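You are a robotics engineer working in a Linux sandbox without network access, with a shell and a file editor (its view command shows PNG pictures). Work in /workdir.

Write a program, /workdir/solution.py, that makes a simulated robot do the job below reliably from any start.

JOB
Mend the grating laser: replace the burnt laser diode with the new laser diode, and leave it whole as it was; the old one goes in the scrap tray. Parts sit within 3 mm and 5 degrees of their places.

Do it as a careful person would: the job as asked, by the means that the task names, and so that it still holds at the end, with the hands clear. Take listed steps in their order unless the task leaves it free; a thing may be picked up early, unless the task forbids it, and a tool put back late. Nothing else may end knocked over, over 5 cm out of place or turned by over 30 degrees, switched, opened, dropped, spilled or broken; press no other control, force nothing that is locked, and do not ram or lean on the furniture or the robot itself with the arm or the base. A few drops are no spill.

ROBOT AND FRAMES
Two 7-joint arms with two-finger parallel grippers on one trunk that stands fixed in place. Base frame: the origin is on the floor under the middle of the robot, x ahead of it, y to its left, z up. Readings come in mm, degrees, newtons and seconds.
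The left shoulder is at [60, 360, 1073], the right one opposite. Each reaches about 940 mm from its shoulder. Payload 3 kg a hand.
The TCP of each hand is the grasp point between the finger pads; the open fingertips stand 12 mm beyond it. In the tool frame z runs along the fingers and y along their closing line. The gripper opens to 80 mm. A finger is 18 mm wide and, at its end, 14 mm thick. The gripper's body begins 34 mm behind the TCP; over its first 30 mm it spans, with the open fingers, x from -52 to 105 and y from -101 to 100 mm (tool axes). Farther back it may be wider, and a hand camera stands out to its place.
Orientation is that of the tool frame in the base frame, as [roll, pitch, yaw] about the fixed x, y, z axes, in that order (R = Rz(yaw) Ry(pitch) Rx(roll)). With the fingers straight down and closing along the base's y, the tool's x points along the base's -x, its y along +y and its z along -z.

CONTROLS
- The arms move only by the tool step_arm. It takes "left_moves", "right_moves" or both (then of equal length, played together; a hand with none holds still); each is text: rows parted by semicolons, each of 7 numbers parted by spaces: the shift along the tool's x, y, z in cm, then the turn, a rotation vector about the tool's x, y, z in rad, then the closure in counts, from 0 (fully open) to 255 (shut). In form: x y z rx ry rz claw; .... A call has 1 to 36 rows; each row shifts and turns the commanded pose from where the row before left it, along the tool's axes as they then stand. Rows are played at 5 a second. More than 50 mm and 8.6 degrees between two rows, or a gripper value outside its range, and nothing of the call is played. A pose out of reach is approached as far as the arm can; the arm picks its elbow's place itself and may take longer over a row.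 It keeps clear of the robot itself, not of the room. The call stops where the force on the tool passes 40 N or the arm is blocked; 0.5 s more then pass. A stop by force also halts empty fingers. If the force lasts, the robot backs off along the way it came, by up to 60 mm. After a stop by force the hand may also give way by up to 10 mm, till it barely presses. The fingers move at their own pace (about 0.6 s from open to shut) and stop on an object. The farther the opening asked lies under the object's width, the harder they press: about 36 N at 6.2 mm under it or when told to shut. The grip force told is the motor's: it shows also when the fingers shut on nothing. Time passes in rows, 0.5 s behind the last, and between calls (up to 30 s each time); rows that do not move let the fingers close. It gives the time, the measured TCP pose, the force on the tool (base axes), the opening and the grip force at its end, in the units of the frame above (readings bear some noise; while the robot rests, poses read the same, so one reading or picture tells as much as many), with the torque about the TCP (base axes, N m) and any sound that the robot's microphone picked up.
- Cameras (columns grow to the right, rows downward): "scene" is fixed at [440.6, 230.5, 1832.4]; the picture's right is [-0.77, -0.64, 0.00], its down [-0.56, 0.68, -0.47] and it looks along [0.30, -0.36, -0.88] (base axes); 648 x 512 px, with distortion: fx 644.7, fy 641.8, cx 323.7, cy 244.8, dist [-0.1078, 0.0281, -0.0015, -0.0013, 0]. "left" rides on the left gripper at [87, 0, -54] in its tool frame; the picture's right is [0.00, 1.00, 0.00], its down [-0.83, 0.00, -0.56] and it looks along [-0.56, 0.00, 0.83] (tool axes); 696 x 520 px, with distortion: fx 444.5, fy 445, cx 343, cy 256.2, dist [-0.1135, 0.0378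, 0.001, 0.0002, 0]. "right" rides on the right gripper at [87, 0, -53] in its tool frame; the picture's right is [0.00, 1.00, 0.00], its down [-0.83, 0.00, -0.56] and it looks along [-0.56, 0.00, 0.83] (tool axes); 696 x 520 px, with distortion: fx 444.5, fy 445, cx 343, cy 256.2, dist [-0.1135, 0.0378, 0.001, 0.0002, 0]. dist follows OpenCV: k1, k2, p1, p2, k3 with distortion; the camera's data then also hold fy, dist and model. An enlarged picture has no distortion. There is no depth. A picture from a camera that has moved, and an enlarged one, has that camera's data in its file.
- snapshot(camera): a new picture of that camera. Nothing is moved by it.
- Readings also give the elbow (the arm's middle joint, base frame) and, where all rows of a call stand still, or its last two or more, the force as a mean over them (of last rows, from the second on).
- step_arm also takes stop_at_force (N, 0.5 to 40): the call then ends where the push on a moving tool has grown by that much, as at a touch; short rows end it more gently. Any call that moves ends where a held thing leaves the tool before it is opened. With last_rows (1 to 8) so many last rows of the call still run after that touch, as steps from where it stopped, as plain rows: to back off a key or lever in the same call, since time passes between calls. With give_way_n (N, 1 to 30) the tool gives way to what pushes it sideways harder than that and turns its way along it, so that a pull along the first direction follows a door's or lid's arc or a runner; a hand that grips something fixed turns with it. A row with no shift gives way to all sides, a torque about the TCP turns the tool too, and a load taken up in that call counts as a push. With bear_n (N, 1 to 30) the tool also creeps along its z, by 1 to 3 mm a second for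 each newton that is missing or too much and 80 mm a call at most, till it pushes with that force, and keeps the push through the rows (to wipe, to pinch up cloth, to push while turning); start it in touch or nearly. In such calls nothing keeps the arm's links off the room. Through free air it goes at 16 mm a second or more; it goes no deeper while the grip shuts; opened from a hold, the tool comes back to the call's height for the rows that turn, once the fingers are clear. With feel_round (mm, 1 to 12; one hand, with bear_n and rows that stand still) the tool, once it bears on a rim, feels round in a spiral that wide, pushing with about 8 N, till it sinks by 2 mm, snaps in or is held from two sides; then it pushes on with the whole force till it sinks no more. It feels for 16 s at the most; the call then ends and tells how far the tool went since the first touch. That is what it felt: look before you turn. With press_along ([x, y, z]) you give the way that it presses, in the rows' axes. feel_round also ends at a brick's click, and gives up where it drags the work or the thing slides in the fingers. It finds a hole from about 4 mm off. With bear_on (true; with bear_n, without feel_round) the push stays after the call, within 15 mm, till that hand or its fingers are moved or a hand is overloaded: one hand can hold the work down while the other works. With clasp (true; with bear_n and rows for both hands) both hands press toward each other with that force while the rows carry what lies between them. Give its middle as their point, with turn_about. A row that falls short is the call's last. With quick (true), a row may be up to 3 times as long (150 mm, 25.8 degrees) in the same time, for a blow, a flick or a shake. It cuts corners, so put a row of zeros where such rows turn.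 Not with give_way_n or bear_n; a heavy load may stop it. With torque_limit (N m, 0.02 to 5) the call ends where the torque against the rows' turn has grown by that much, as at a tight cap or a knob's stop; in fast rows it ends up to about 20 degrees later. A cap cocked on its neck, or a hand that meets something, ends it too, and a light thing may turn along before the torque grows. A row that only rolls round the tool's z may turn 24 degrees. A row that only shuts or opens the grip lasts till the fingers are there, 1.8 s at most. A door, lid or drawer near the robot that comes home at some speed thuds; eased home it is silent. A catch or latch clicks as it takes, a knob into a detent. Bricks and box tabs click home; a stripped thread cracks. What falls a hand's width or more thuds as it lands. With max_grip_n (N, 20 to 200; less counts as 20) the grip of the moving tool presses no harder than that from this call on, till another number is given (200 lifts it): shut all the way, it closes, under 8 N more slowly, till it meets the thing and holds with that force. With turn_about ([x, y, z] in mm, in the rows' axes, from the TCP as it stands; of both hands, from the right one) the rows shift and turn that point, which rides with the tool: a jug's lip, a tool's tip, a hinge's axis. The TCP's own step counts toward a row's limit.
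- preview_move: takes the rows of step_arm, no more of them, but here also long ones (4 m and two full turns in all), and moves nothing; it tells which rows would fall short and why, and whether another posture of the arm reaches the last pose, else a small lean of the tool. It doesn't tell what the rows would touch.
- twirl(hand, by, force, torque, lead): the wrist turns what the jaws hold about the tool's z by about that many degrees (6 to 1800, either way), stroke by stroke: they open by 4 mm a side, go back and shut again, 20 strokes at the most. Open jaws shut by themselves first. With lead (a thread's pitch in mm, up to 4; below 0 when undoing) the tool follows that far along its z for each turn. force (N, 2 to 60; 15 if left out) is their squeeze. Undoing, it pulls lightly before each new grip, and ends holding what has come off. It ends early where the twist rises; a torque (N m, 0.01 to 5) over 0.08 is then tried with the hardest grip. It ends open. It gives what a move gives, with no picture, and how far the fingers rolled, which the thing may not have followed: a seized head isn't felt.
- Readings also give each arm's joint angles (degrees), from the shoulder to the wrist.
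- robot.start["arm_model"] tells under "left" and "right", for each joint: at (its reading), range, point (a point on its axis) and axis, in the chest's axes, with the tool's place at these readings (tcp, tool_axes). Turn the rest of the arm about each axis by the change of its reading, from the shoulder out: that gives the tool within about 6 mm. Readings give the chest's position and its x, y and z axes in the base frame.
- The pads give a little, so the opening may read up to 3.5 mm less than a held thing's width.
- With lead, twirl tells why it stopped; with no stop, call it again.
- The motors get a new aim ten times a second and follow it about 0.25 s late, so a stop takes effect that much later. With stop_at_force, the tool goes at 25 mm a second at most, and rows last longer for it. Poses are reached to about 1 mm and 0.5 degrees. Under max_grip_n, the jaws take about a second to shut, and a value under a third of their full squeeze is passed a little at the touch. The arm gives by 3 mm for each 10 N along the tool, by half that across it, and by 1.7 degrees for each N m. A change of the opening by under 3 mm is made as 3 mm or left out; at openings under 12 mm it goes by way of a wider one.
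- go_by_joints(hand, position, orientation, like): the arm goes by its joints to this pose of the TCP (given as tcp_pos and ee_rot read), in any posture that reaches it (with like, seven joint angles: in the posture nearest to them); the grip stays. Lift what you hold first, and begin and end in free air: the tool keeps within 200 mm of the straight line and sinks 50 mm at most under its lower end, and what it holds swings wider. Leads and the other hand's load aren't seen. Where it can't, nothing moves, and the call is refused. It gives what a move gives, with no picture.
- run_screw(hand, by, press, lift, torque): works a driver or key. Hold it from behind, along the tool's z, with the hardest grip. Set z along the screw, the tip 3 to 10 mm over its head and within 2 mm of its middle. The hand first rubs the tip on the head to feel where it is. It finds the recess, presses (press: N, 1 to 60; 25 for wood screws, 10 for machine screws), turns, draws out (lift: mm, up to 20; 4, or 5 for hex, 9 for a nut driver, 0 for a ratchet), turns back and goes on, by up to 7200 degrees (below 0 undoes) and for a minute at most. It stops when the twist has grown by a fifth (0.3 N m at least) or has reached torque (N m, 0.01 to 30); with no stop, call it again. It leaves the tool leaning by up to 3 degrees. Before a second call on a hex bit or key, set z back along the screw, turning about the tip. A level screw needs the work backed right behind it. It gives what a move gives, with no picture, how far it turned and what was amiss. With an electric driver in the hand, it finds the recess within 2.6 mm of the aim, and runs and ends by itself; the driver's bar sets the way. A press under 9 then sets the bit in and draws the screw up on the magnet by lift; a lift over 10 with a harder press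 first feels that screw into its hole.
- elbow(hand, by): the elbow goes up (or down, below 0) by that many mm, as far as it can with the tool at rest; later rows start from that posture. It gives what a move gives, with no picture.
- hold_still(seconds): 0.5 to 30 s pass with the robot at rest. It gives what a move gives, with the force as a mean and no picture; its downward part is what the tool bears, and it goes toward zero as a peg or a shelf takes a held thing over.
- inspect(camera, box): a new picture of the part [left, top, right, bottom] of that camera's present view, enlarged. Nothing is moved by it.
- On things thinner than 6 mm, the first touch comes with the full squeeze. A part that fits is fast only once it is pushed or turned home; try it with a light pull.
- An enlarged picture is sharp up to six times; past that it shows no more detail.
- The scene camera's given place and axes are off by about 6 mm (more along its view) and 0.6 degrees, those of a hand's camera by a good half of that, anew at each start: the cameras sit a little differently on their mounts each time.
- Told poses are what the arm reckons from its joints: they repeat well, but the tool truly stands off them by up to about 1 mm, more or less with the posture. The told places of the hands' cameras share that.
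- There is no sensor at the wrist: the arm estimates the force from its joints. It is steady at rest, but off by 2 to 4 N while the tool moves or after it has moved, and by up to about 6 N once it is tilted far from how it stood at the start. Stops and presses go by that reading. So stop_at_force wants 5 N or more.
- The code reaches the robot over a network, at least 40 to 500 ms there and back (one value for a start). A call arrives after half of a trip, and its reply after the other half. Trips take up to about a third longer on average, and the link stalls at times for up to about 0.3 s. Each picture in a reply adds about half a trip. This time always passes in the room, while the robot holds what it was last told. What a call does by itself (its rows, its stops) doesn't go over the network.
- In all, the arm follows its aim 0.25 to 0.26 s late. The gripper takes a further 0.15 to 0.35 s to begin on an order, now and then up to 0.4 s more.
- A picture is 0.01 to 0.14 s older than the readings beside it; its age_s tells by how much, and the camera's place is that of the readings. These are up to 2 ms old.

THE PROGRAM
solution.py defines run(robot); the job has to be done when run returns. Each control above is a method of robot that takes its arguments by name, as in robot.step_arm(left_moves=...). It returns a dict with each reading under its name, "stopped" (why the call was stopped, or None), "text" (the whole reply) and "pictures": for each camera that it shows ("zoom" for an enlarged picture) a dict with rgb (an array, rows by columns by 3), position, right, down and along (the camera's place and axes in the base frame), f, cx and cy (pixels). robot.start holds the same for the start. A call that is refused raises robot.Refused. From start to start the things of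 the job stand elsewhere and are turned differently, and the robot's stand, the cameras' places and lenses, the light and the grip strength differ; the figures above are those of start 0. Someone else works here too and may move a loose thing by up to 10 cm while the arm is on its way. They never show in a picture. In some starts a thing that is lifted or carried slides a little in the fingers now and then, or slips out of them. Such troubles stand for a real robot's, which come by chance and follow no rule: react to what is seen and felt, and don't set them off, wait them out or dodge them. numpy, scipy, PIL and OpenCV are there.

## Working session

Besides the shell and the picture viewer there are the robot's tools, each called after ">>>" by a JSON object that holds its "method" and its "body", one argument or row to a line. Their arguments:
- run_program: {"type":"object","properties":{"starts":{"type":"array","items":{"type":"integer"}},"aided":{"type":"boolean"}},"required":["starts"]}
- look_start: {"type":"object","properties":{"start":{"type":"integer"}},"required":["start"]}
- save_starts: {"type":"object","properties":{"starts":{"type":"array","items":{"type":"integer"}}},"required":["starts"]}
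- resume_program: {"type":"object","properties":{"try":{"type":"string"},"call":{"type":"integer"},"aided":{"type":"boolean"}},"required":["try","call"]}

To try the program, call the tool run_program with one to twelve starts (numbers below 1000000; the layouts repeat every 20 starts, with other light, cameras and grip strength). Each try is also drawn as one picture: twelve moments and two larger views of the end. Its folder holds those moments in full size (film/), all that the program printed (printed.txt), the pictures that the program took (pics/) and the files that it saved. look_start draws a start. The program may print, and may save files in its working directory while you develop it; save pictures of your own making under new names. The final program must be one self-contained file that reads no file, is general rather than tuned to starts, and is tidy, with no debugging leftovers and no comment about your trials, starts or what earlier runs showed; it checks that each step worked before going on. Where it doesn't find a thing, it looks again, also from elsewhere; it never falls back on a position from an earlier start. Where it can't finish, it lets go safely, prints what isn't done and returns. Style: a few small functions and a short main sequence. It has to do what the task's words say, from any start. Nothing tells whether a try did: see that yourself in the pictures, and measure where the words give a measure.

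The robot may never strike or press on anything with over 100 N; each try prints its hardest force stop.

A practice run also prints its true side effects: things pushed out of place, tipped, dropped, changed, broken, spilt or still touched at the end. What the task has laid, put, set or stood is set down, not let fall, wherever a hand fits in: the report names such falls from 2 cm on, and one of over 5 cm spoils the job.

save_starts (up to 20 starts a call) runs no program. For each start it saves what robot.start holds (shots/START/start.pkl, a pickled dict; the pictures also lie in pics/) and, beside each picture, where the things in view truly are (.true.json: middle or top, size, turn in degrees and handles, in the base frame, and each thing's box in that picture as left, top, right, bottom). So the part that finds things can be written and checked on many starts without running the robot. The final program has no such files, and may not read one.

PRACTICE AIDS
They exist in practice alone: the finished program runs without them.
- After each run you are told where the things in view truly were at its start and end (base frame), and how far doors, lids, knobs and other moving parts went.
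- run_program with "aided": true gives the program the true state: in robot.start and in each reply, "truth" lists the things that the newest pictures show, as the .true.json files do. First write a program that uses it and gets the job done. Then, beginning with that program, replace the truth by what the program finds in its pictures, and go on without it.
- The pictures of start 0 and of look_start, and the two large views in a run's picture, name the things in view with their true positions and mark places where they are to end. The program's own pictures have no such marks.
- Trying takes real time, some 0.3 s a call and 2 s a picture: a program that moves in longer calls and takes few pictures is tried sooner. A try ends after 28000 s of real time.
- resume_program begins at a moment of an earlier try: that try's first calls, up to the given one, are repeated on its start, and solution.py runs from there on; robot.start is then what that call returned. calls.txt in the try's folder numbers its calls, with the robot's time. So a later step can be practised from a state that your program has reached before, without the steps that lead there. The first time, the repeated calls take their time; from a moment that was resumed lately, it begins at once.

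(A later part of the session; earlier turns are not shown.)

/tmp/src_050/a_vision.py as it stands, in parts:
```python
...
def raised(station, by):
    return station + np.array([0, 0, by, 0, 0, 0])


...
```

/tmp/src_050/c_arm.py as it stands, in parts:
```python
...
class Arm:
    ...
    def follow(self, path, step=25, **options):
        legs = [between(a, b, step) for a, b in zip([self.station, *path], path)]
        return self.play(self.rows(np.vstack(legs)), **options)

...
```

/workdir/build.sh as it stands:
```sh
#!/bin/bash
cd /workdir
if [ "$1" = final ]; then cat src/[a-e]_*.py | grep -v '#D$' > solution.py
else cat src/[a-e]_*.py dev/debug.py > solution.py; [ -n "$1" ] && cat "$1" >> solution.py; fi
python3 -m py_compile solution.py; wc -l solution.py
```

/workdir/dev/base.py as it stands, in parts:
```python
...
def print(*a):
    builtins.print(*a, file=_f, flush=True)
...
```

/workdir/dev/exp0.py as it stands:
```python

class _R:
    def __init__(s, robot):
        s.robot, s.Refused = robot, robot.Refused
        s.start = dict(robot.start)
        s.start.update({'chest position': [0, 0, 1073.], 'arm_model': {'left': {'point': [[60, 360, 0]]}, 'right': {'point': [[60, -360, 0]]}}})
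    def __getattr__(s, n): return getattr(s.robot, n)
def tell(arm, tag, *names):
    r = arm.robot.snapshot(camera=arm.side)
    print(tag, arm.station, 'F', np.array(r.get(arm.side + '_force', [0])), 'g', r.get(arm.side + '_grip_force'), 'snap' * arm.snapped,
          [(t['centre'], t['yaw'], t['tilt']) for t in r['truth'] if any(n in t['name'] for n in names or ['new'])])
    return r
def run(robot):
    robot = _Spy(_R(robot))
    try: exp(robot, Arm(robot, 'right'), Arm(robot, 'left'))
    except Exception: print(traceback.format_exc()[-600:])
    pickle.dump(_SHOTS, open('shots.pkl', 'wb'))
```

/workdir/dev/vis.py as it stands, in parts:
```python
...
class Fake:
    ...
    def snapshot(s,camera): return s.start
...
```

View /workdir/runs/056_start218/film.png

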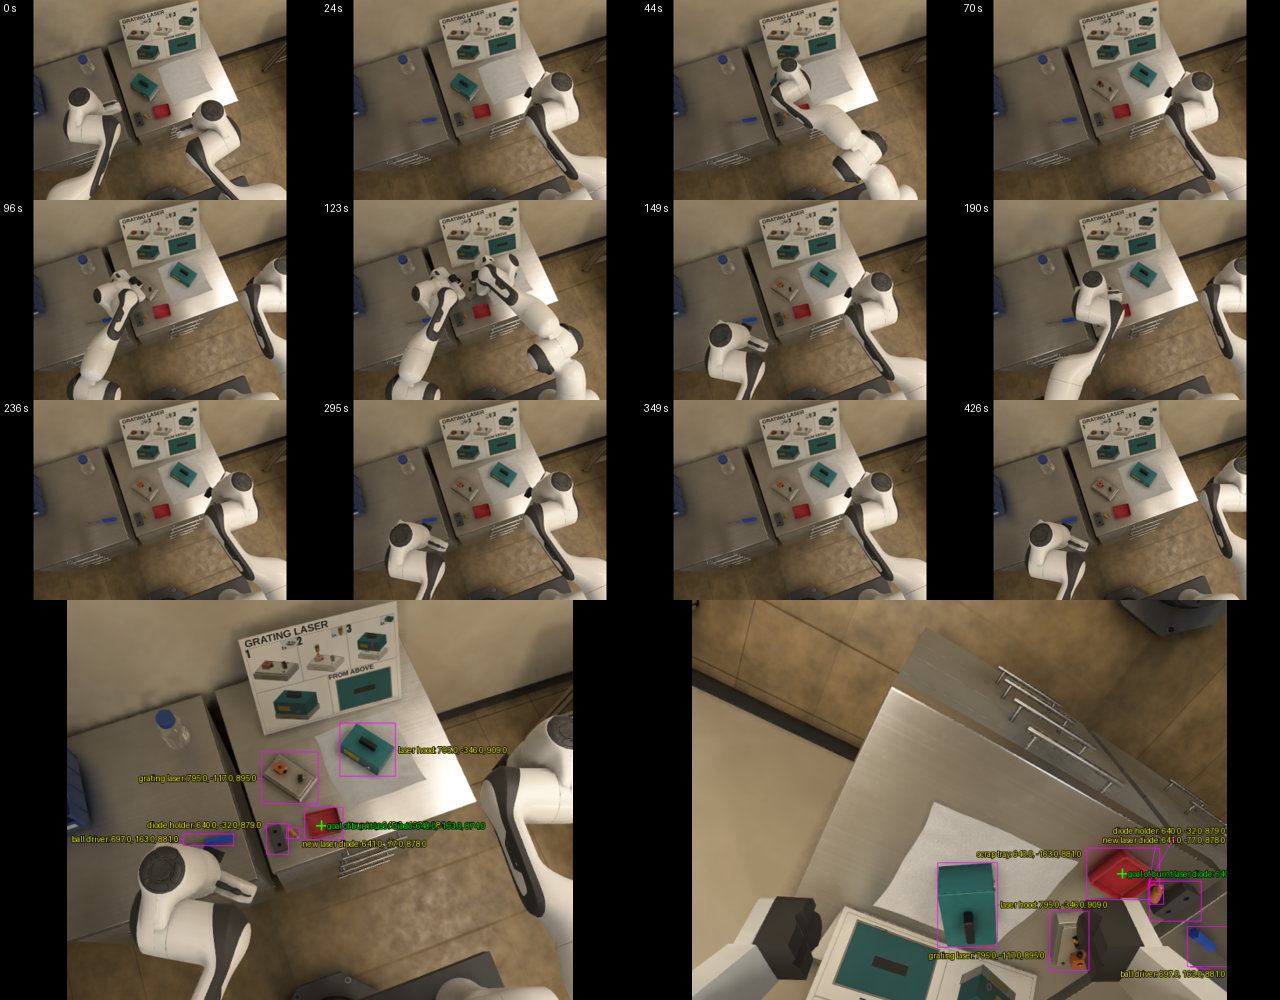

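View /workdir/runs/056_start217/film.png

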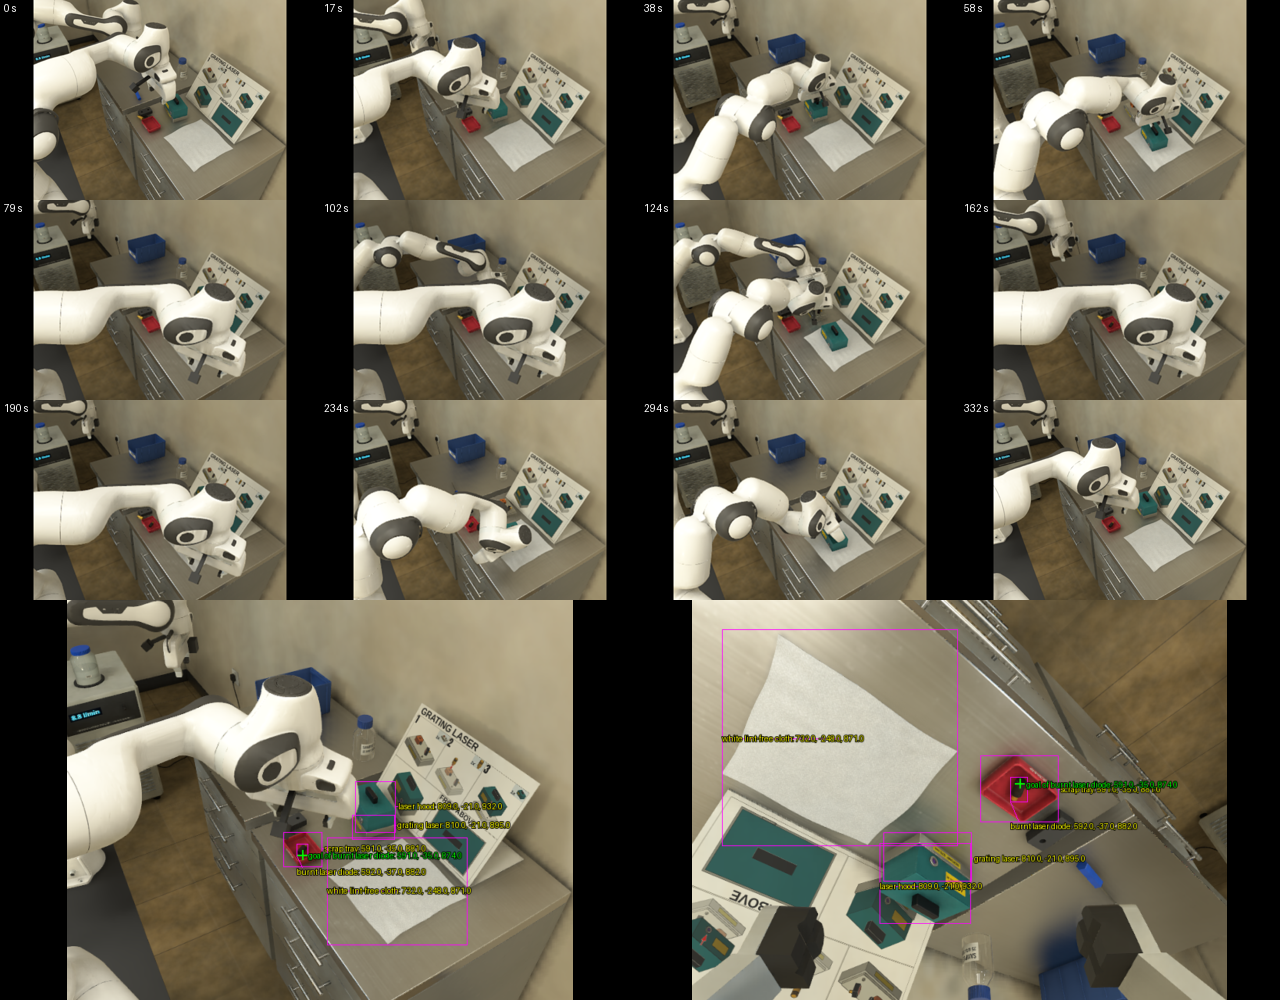

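```bash
cd /workdir; sed -n '55,100p' runs/056_start218/calls.txt | tr '\n' ';'; echo; ls runs/056_start218/pics | grep png | tr '\n' ' ' | cut -c1-900; ls runs/056_start218/film
```

```text
55 86.9 s inspect;56 87.8 s preview_move;57 88.7 s preview_move;58 90.6 s step_arm;59 91.9 s step_arm;60 94.5 s step_arm;61 95.7 s step_arm;62 97.0 s step_arm;63 98.4 s step_arm;64 99.2 s step_arm;65 101.2 s step_arm;66 106.7 s step_arm;67 109.9 s step_arm;68 112.1 s step_arm;69 114.4 s step_arm;70 118.0 s step_arm;71 120.3 s step_arm;72 123.1 s step_arm;73 124.2 s step_arm;74 125.4 s step_arm;75 130.0 s step_arm;76 132.5 s step_arm;77 135.1 s step_arm;78 136.3 s step_arm;79 140.9 s step_arm;80 143.8 s step_arm;81 143.9 s snapshot;82 144.2 s inspect;83 144.4 s snapshot;84 144.9 s inspect;85 145.7 s snapshot;86 147.5 s inspect;87 148.5 s inspect;88 149.3 s inspect;89 151.4 s inspect;90 152.0 s inspect;91 152.6 s inspect;92 153.2 s snapshot;93 155.0 s inspect;94 155.6 s inspect;95 156.3 s inspect;96 158.2 s inspect;97 158.8 s inspect;98 159.6 s inspect;99 164.9 s step_arm;100 168.0 s step_arm;
000_left.png 000_right.png 000_scene.png 004_right.png 005_left.png 006_right.png 007_zoom.png 011_right.png 012_zoom.png 013_zoom.png 014_zoom.png 016_left.png 017_right.png 018_zoom.png 023_right.png 034_right.png 040_right.png 049_right.png 050_zoom.png 051_right.png 052_zoom.png 053_right.png 054_zoom.png 055_right.png 056_zoom.png 057_zoom.png 066_left.png 067_zoom.png 068_zoom.png 102_right.png 103_zoom.png 104_right.png 105_zoom.png 106_right.png 107_zoom.png 108_zoom.png 110_zoom.png 111_zoom.png 112_zoom.png 113_zoom.png 114_left.png 115_zoom.png 116_zoom.png 117_zoom.png 118_zoom.png 120_zoom.png 121_zoom.png 125_right.png 126_zoom.png 127_zoom.png 128_zoom.png 129_zoom.png 130_zoom.png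 131_zoom.png 138_left.png 139_zoom.png 140_zoom.png 141_zoom.png 142_zoom.png 143_zoom.png 144_zoom.png 148_right.png 149_zoom.png 150_right.png 151_zoom.png 152_right.png 153_zoom.png 154_zoom.
00_0s.png
01_24s.png
02_44s.png
03_70s.png
04_96s.png
05_123s.png
06_149s.png
07_190s.png
08_236s.png
09_295s.png
10_349s.png
11_426s.png
```

```bash
cd /workdir && cat > /tmp/e1.py <<'EOF'

def exp(robot, r, l):
    arm = l if l.width > 5 else r
    arm.opening = 0
    print(arm.side, arm.station, arm.width, r.force, l.force)
    rep = arm.follow([raised(arm.station, 30)] * 3, 2.5)
    print(rep['stopped'], arm.station, arm.width, rep[arm.side + '_force'], re.findall('heard.*', rep['text']))
    for i in range(5):
        rep = robot.snapshot(camera='scene')
        print(rep['t'] if 't' in rep else '', [(t['centre'], t['tilt']) for t in rep['truth'] if 'burnt' in t['name']], re.findall('heard.*', rep['text']))
EOF
cat dev/exp0.py /tmp/e1.py > /tmp/e.py; ./build.sh /tmp/e.py
```

```text
1339 solution.py
```

>>> {"method": "resume_program", "body": {
  "try": "056_start218",
  "call": 71,
  "aided": true
}}

```text
start 218: the program ran to its end; ended at 124 s after 6 calls; force stops 0; side effects: ecdl base is still touched; ecdl burnt is still touched; picture: runs/057_start218/film.png
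truly, at the start (base frame, mm): grating laser middle [795.0, -117.0, 895.0], turned -144.0 degrees; laser hood middle [794.0, -116.0, 932.0], turned -144.0 degrees; new laser diode middle [641.0, -77.0, 878.0], turned 119.0 degrees; ecdl scrap top [640.0, -163.0, 874.0], turned 84.0 degrees; ball driver middle [697.0, 163.0, 881.0], turned 80.0 degrees; diode holder middle [640.0, -32.0, 879.0], turned -90.0 degrees; scrap tray middle [640.0, -163.0, 881.0], turned 84.0 degrees; cap middle [1020.0, 150.0, 999.0], turned 0.0 degrees
truly, at the end (base frame, mm): grating laser middle [795.0, -117.0, 895.0], turned -144.0 degrees; laser hood middle [795.0, -346.0, 909.0], turned -144.0 degrees; new laser diode middle [641.0, -77.0, 878.0], turned 119.0 degrees; burnt laser diode middle [820.0, -101.0, 984.0], turned -146.0 degrees; ecdl scrap top [640.0, -163.0, 874.0], turned 84.0 degrees; scrap tray middle [640.0, -163.0, 881.0], turned 84.0 degrees; diode holder middle [640.0, -32.0, 879.0], turned -90.0 degrees; white lint-free cloth middle [782.0, -348.0, 870.0], its own corners [[665.0, -479.0, 874.0], [904.0, -467.0, 871.0], [894.0, -225.0, 871.0], [655.0, -237.0, 871.0]], 100% lying open; top tool cabinet drawer middle [782.0, -290.0, 744.0], slid to 0.0 (shut 0.0, open 445.0); laser leaflet middle [1031.0, -303.0, 1003.0], turned -93.0 degrees; ball driver middle [697.0, 163.0, 881.0], turned 80.0 degrees; cap middle [1020.0, 150.0, 999.0], turned 0.0 degrees; lab bottle middle [1020.0, 150.0, 938.0], turned 0.0 degrees; second tool cabinet drawer middle [782.0, -290.0, 609.0], slid to 0.0 (shut 0.0, open 445.0)
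truly, parts that move: top tool cabinet drawer slides from 0 (shut) to 445 (open) mm: 0 at the start, 0 to 0 on the way, 0 at the end; second tool cabinet drawer slides from 0 (shut) to 445 (open) mm: 0 at the start, 0 to 0 on the way, 0 at the end
left [817.4 -92.5 963.7 -71.4  49.9  -0.3] 14.8 2.5199206336708304 2.6248809496813372
None [817.4 -93.  994.  -71.4  49.9  -0.3] 15.1 [-0.7, 1.0, -2.9] []
 [([820.0, -101.0, 984.0], 1)] []
 [([820.0, -101.0, 984.0], 1)] []
 [([820.0, -101.0, 984.0], 1)] []
 [([820.0, -101.0, 984.0], 1)] []
 [([820.0, -101.0, 984.0], 1)] []
```

```bash
cd /workdir && cp /tmp/final_056.py solution.py && cmp solution.py runs/056_start218/solution.py && echo "final restored, same as run 056"; sed -n '66,84p' runs/056_start218/calls.txt; head -3 runs/056_start218/calls.txt; cat runs/056_start218/printed.txt | head -5
```

```text
final restored, same as run 056
66 106.7 s step_arm
67 109.9 s step_arm
68 112.1 s step_arm
69 114.4 s step_arm
70 118.0 s step_arm
71 120.3 s step_arm
72 123.1 s step_arm
73 124.2 s step_arm
74 125.4 s step_arm
75 130.0 s step_arm
76 132.5 s step_arm
77 135.1 s step_arm
78 136.3 s step_arm
79 140.9 s step_arm
80 143.8 s step_arm
81 143.9 s snapshot
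82 144.2 s inspect
83 144.4 s snapshot
84 144.9 s inspect
1 3.0 s step_arm
2 6.0 s step_arm
3 6.0 s snapshot
scrap_burnt_diode: the burnt diode left the fingers
scrap_burnt_diode: the burnt diode is nowhere to be seen
scrap_burnt_diode: the burnt diode is nowhere to be seen
scrap_burnt_diode: the burnt diode is nowhere to be seen
scrap_burnt_diode: the burnt diode is nowhere to be seen
```

```bash
cd /workdir && cat > /tmp/e1.py <<'EOF'

def exp(robot, r, l):
    print('left', l.station, l.width, 'right', r.station, r.width, re.findall('heard.*', robot.start.get('text', '')))
    for cam in ('scene', 'left', 'scene'):
        rep = robot.snapshot(camera=cam)
        print(cam, [(t['centre'], t['tilt']) for t in rep['truth'] if 'burnt' in t['name']])
EOF
cat dev/exp0.py /tmp/e1.py > /tmp/e.py; ./build.sh /tmp/e.py
```

```text
1335 solution.py
```

>>> {"method": "resume_program", "body": {
  "try": "056_start218",
  "call": 76,
  "aided": true
}}

```text
start 218: the program ran to its end; ended at 133 s after 3 calls; force stops 0; side effects: ecdl burnt is still touched; picture: runs/058_start218/film.png
truly, at the start (base frame, mm): grating laser middle [795.0, -117.0, 895.0], turned -144.0 degrees; laser hood middle [794.0, -116.0, 932.0], turned -144.0 degrees; new laser diode middle [641.0, -77.0, 878.0], turned 119.0 degrees; ecdl scrap top [640.0, -163.0, 874.0], turned 84.0 degrees; ball driver middle [697.0, 163.0, 881.0], turned 80.0 degrees; diode holder middle [640.0, -32.0, 879.0], turned -90.0 degrees; scrap tray middle [640.0, -163.0, 881.0], turned 84.0 degrees; cap middle [1020.0, 150.0, 999.0], turned 0.0 degrees
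truly, at the end (base frame, mm): grating laser middle [795.0, -117.0, 895.0], turned -144.0 degrees; laser hood middle [795.0, -346.0, 909.0], turned -144.0 degrees; new laser diode middle [641.0, -77.0, 878.0], turned 119.0 degrees; burnt laser diode middle [820.0, -100.0, 954.0], turned -145.0 degrees; ecdl scrap top [640.0, -163.0, 874.0], turned 84.0 degrees; diode holder middle [640.0, -32.0, 879.0], turned -90.0 degrees; scrap tray middle [640.0, -163.0, 881.0], turned 84.0 degrees; ball driver middle [697.0, 163.0, 881.0], turned 80.0 degrees; white lint-free cloth middle [782.0, -348.0, 870.0], its own corners [[665.0, -479.0, 874.0], [904.0, -467.0, 871.0], [894.0, -225.0, 871.0], [655.0, -237.0, 871.0]], 100% lying open; laser leaflet middle [1031.0, -303.0, 1003.0], turned -93.0 degrees; top tool cabinet drawer middle [782.0, -290.0, 744.0], slid to 0.0 (shut 0.0, open 445.0); cap middle [1020.0, 150.0, 999.0], turned 0.0 degrees; lab bottle middle [1020.0, 150.0, 938.0], turned 0.0 degrees; second tool cabinet drawer middle [782.0, -290.0, 609.0], slid to 0.0 (shut 0.0, open 445.0)
truly, parts that move: top tool cabinet drawer slides from 0 (shut) to 445 (open) mm: 0 at the start, 0 to 0 on the way, 0 at the end; second tool cabinet drawer slides from 0 (shut) to 445 (open) mm: 0 at the start, 0 to 0 on the way, 0 at the end
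left [817.6 -92.5 963.5 -71.4  49.9  -0.3] 14.8 right [ 510.4 -539.7 1182.4   30.2   -0.1    0.2] 80.1 []
scene [([820.0, -100.0, 954.0], 1)]
left [([820.0, -100.0, 954.0], 1)]
scene [([820.0, -100.0, 954.0], 1)]
```

>>> {"method": "resume_program", "body": {
  "try": "056_start218",
  "call": 77,
  "aided": true
}}

```text
start 218: the program ran to its end; ended at 137 s after 3 calls; force stops 0; side effects: none; picture: runs/059_start218/film.png
truly, at the start (base frame, mm): grating laser middle [795.0, -117.0, 895.0], turned -144.0 degrees; laser hood middle [794.0, -116.0, 932.0], turned -144.0 degrees; new laser diode middle [641.0, -77.0, 878.0], turned 119.0 degrees; ecdl scrap top [640.0, -163.0, 874.0], turned 84.0 degrees; ball driver middle [697.0, 163.0, 881.0], turned 80.0 degrees; diode holder middle [640.0, -32.0, 879.0], turned -90.0 degrees; scrap tray middle [640.0, -163.0, 881.0], turned 84.0 degrees; cap middle [1020.0, 150.0, 999.0], turned 0.0 degrees
truly, at the end (base frame, mm): grating laser middle [795.0, -117.0, 895.0], turned -144.0 degrees; laser hood middle [795.0, -346.0, 909.0], turned -144.0 degrees; new laser diode middle [641.0, -77.0, 878.0], turned 119.0 degrees; burnt laser diode middle [716.0, -179.0, 878.0], turned -149.0 degrees; ecdl scrap top [640.0, -163.0, 874.0], turned 84.0 degrees; scrap tray middle [640.0, -163.0, 881.0], turned 84.0 degrees; diode holder middle [640.0, -32.0, 879.0], turned -90.0 degrees; white lint-free cloth middle [782.0, -348.0, 870.0], its own corners [[665.0, -479.0, 874.0], [904.0, -467.0, 871.0], [894.0, -225.0, 871.0], [655.0, -237.0, 871.0]], 100% lying open; ball driver middle [697.0, 163.0, 881.0], turned 80.0 degrees; top tool cabinet drawer middle [782.0, -290.0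, 744.0], slid to 0.0 (shut 0.0, open 445.0); laser leaflet middle [1031.0, -303.0, 1003.0], turned -93.0 degrees; second tool cabinet drawer middle [782.0, -290.0, 609.0], slid to 0.0 (shut 0.0, open 445.0); lab bottle middle [1020.0, 150.0, 938.0], turned 0.0 degrees; cap middle [1020.0, 150.0, 999.0], turned 0.0 degrees
truly, parts that move: top tool cabinet drawer slides from 0 (shut) to 445 (open) mm: 0 at the start, 0 to 0 on the way, 0 at the end; second tool cabinet drawer slides from 0 (shut) to 445 (open) mm: 0 at the start, 0 to 0 on the way, 0 at the end
left [ 693.8 -124.8  938.  -138.4   -5.9   -0.2] 0.0 right [ 510.9 -539.7 1182.    30.2   -0.1    0.2] 80.1 []
scene [([726.0, -173.0, 879.0], 85)]
left [([721.0, -176.0, 878.0], 88)]
scene [([718.0, -178.0, 878.0], 90)]
```

```bash
cd /workdir && cp /tmp/final_056.py solution.py && cmp solution.py runs/056_start218/solution.py && echo restored
```

```text
restored
```

```bash
cd /workdir && cat > /tmp/e1.py <<'EOF'

def exp(robot, r, l):
    for i in range(22):
        t = robot.hold_still(seconds=.6)
        rep = robot.snapshot(camera='scene')
        print(t['t'], [(t['centre'], t['yaw']) for t in rep['truth'] if 'burnt' in t['name']], re.findall('heard.*', t['text']))
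EOF
cat dev/exp0.py /tmp/e1.py > /tmp/e.py; ./build.sh /tmp/e.py
```

```text
1335 solution.py
```

>>> {"method": "resume_program", "body": {
  "try": "056_start218",
  "call": 77,
  "aided": true
}}

```text
start 218: the program ran to its end; ended at 164 s after 44 calls; force stops 0; side effects: none; picture: runs/060_start218/film.png
truly, at the start (base frame, mm): grating laser middle [795.0, -117.0, 895.0], turned -144.0 degrees; laser hood middle [794.0, -116.0, 932.0], turned -144.0 degrees; new laser diode middle [641.0, -77.0, 878.0], turned 119.0 degrees; ecdl scrap top [640.0, -163.0, 874.0], turned 84.0 degrees; ball driver middle [697.0, 163.0, 881.0], turned 80.0 degrees; diode holder middle [640.0, -32.0, 879.0], turned -90.0 degrees; scrap tray middle [640.0, -163.0, 881.0], turned 84.0 degrees; cap middle [1020.0, 150.0, 999.0], turned 0.0 degrees
truly, at the end (base frame, mm): grating laser middle [795.0, -117.0, 895.0], turned -144.0 degrees; laser hood middle [795.0, -346.0, 909.0], turned -144.0 degrees; new laser diode middle [641.0, -77.0, 878.0], turned 119.0 degrees; burnt laser diode middle [704.0, -186.0, 878.0], turned -149.0 degrees; ecdl scrap top [640.0, -163.0, 874.0], turned 84.0 degrees; scrap tray middle [640.0, -163.0, 881.0], turned 84.0 degrees; diode holder middle [640.0, -32.0, 879.0], turned -90.0 degrees; white lint-free cloth middle [782.0, -348.0, 870.0], its own corners [[665.0, -479.0, 874.0], [904.0, -467.0, 871.0], [894.0, -225.0, 871.0], [655.0, -237.0, 871.0]], 100% lying open; ball driver middle [697.0, 163.0, 881.0], turned 80.0 degrees; top tool cabinet drawer middle [782.0, -290.0, 744.0], slid to 0.0 (shut 0.0, open 445.0); laser leaflet middle [1031.0, -303.0, 1003.0], turned -93.0 degrees; second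 tool cabinet drawer middle [782.0, -290.0, 609.0], slid to 0.0 (shut 0.0, open 445.0); lab bottle middle [1020.0, 150.0, 938.0], turned 0.0 degrees; cap middle [1020.0, 150.0, 999.0], turned 0.0 degrees
truly, parts that move: top tool cabinet drawer slides from 0 (shut) to 445 (open) mm: 0 at the start, 0 to 0 on the way, 0 at the end; second tool cabinet drawer slides from 0 (shut) to 445 (open) mm: 0 at the start, 0 to 0 on the way, 0 at the end
137.6 [([704.0, -186.0, 878.0], -149.0)] []
138.8 [([704.0, -186.0, 878.0], -149.0)] []
140.1 [([704.0, -186.0, 878.0], -149.0)] []
141.3 [([704.0, -186.0, 878.0], -149.0)] []
142.5 [([704.0, -186.0, 878.0], -149.0)] []
143.8 [([704.0, -186.0, 878.0], -149.0)] []
145.0 [([704.0, -186.0, 878.0], -149.0)] []
146.3 [([704.0, -186.0, 878.0], -149.0)] []
147.5 [([704.0, -186.0, 878.0], -149.0)] []
148.8 [([704.0, -186.0, 878.0], -149.0)] []
150.0 [([704.0, -186.0, 878.0], -149.0)] []
151.2 [([704.0, -186.0, 878.0], -149.0)] []
152.5 [([704.0, -186.0, 878.0], -149.0)] []
153.7 [([704.0, -186.0, 878.0], -149.0)] []
155.0 [([704.0, -186.0, 878.0], -149.0)] []
156.2 [([704.0, -186.0, 878.0], -149.0)] []
157.4 [([704.0, -186.0, 878.0], -149.0)] []
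158.7 [([704.0, -186.0, 878.0], -149.0)] []
159.9 [([704.0, -186.0, 878.0], -149.0)] []
161.2 [([704.0, -186.0, 878.0], -149.0)] []
162.4 [([704.0, -186.0, 878.0], -149.0)] []
163.7 [([704.0, -186.0, 878.0], -149.0)] []
```

```bash
cd /workdir && cp /tmp/final_056.py solution.py && cmp solution.py runs/056_start218/solution.py && echo restored
```

```text
restored
```

```bash
cd /workdir && python3 - <<'EOF'
import cv2, numpy as np
d='runs/056_start218/'
a=cv2.imread(d+'film/06_149s.png'); b=cv2.imread(d+'pics/102_right.png'); c=cv2.imread(d+'film/05_123s.png')
print(a.shape,b.shape)
a=cv2.resize(a[130:380,170:480],None,fx=2.08,fy=2.08,interpolation=cv2.INTER_CUBIC)
cv2.imwrite('/tmp/v218.png',np.clip(np.hstack([a[:520],b[:520]])*1.3,0,255))
EOF
cat > /tmp/e1.py <<'EOF'

def exp(robot, r, l):
    print('left', l.station, l.width, 'right', r.station, r.width, re.findall('heard.*', robot.start.get('text', '')))
    for cam in ('scene', 'left', 'right', 'scene'):
        rep = robot.snapshot(camera=cam)
        print(cam, [(t['centre'], t['tilt']) for t in rep['truth'] if 'burnt' in t['name']])
EOF
cat dev/exp0.py /tmp/e1.py > /tmp/e.py; ./build.sh /tmp/e.py
```

```text
(400, 640, 3) (520, 696, 3)
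1335 solution.py[ WARN:0@0.084] global loadsave.cpp:1063 imwrite_ Unsupported depth image for selected encoder is fallbacked to CV_8U.
```

View /tmp/v218.png

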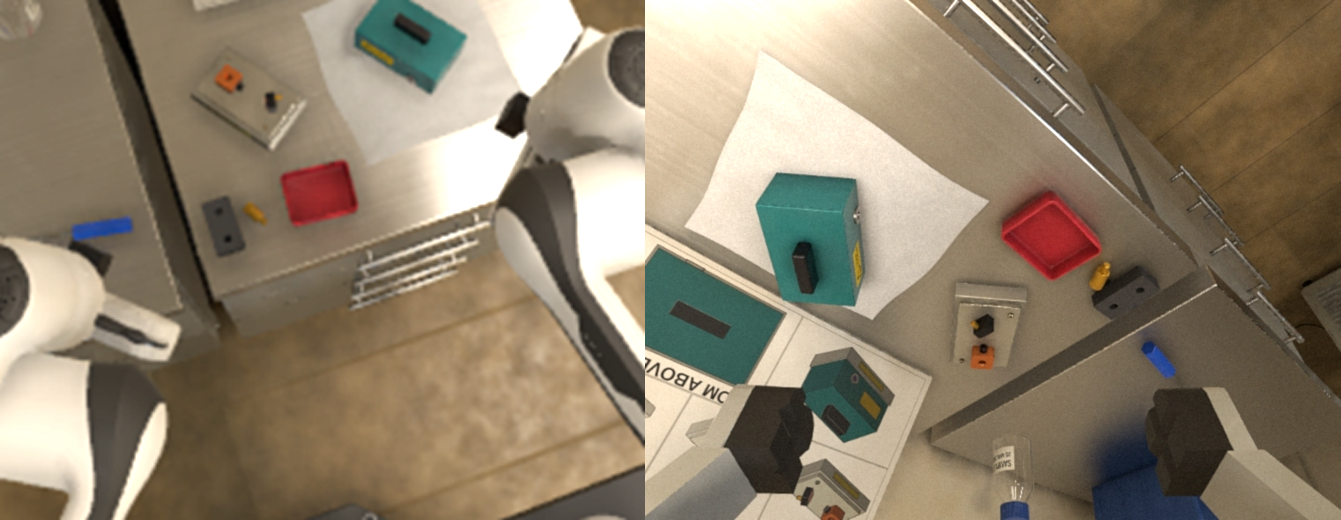

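>>> {"method": "resume_program", "body": {
  "try": "056_start218",
  "call": 80,
  "aided": true
}}

```text
start 218: the program ran to its end; ended at 146 s after 4 calls; force stops 0; side effects: none; picture: runs/061_start218/film.png
truly, at the start (base frame, mm): grating laser middle [795.0, -117.0, 895.0], turned -144.0 degrees; laser hood middle [794.0, -116.0, 932.0], turned -144.0 degrees; new laser diode middle [641.0, -77.0, 878.0], turned 119.0 degrees; ecdl scrap top [640.0, -163.0, 874.0], turned 84.0 degrees; ball driver middle [697.0, 163.0, 881.0], turned 80.0 degrees; diode holder middle [640.0, -32.0, 879.0], turned -90.0 degrees; scrap tray middle [640.0, -163.0, 881.0], turned 84.0 degrees; cap middle [1020.0, 150.0, 999.0], turned 0.0 degrees
truly, at the end (base frame, mm): grating laser middle [795.0, -117.0, 895.0], turned -144.0 degrees; laser hood middle [795.0, -346.0, 909.0], turned -144.0 degrees; new laser diode middle [641.0, -77.0, 878.0], turned 119.0 degrees; burnt laser diode middle [704.0, -186.0, 878.0], turned -149.0 degrees; ecdl scrap top [640.0, -163.0, 874.0], turned 84.0 degrees; diode holder middle [640.0, -32.0, 879.0], turned -90.0 degrees; ball driver middle [697.0, 163.0, 881.0], turned 80.0 degrees; scrap tray middle [640.0, -163.0, 881.0], turned 84.0 degrees; white lint-free cloth middle [782.0, -348.0, 870.0], its own corners [[665.0, -479.0, 874.0], [904.0, -467.0, 871.0], [894.0, -225.0, 871.0], [655.0, -237.0, 871.0]], 100% lying open
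truly, parts that move: top tool cabinet drawer slides from 0 (shut) to 445 (open) mm: 0 at the start, 0 to 0 on the way, 0 at the end; second tool cabinet drawer slides from 0 (shut) to 445 (open) mm: 0 at the start, 0 to 0 on the way, 0 at the end
left [ 538.5   73.3 1221.1  -72.4   -2.1   22.4] 80.1 right [ 533.4 -350.4 1199.3   41.9    7.8    0. ] 80.1 []
scene [([704.0, -186.0, 878.0], 90)]
left [([704.0, -186.0, 878.0], 90)]
right [([704.0, -186.0, 878.0], 90)]
scene [([704.0, -186.0, 878.0], 90)]
```

```bash
cd /workdir && cp /tmp/final_056.py solution.py && cmp solution.py runs/056_start218/solution.py && echo restored
```

```text
restored
```

```bash
cd /workdir && cmp solution.py runs/056_start219/solution.py && echo "identical to the file of the last 12 tries"; python3 -m py_compile solution.py && echo compiles; grep -nE 'note\(|show\(|#D|truth|pickle|open\(|imwrite|_Spy' solution.py | wc -l; grep -n '^import\|^from' solution.py; tail -8 solution.py
```

```text
identical to the file of the last 12 tries
compiles
0
7:import copy
8:import re
9:from contextlib import suppress
10:from itertools import product
12:import cv2
13:import numpy as np
14:from numpy.linalg import inv, norm
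15:from scipy.spatial.distance import cdist
16:from scipy.spatial.transform import Rotation

def run(robot):
    bench = Bench(robot)
    steps = [survey, open_laser, scrap_burnt_diode, fit_new_diode, close_laser]
    while steps and persist(robot, bench, steps[0]):
        steps.pop(0)
    persist(robot, bench, regroup)
    print('Not done: ' + ', '.join(step.__doc__ for step in steps) if steps else 'The laser is mended.')
```

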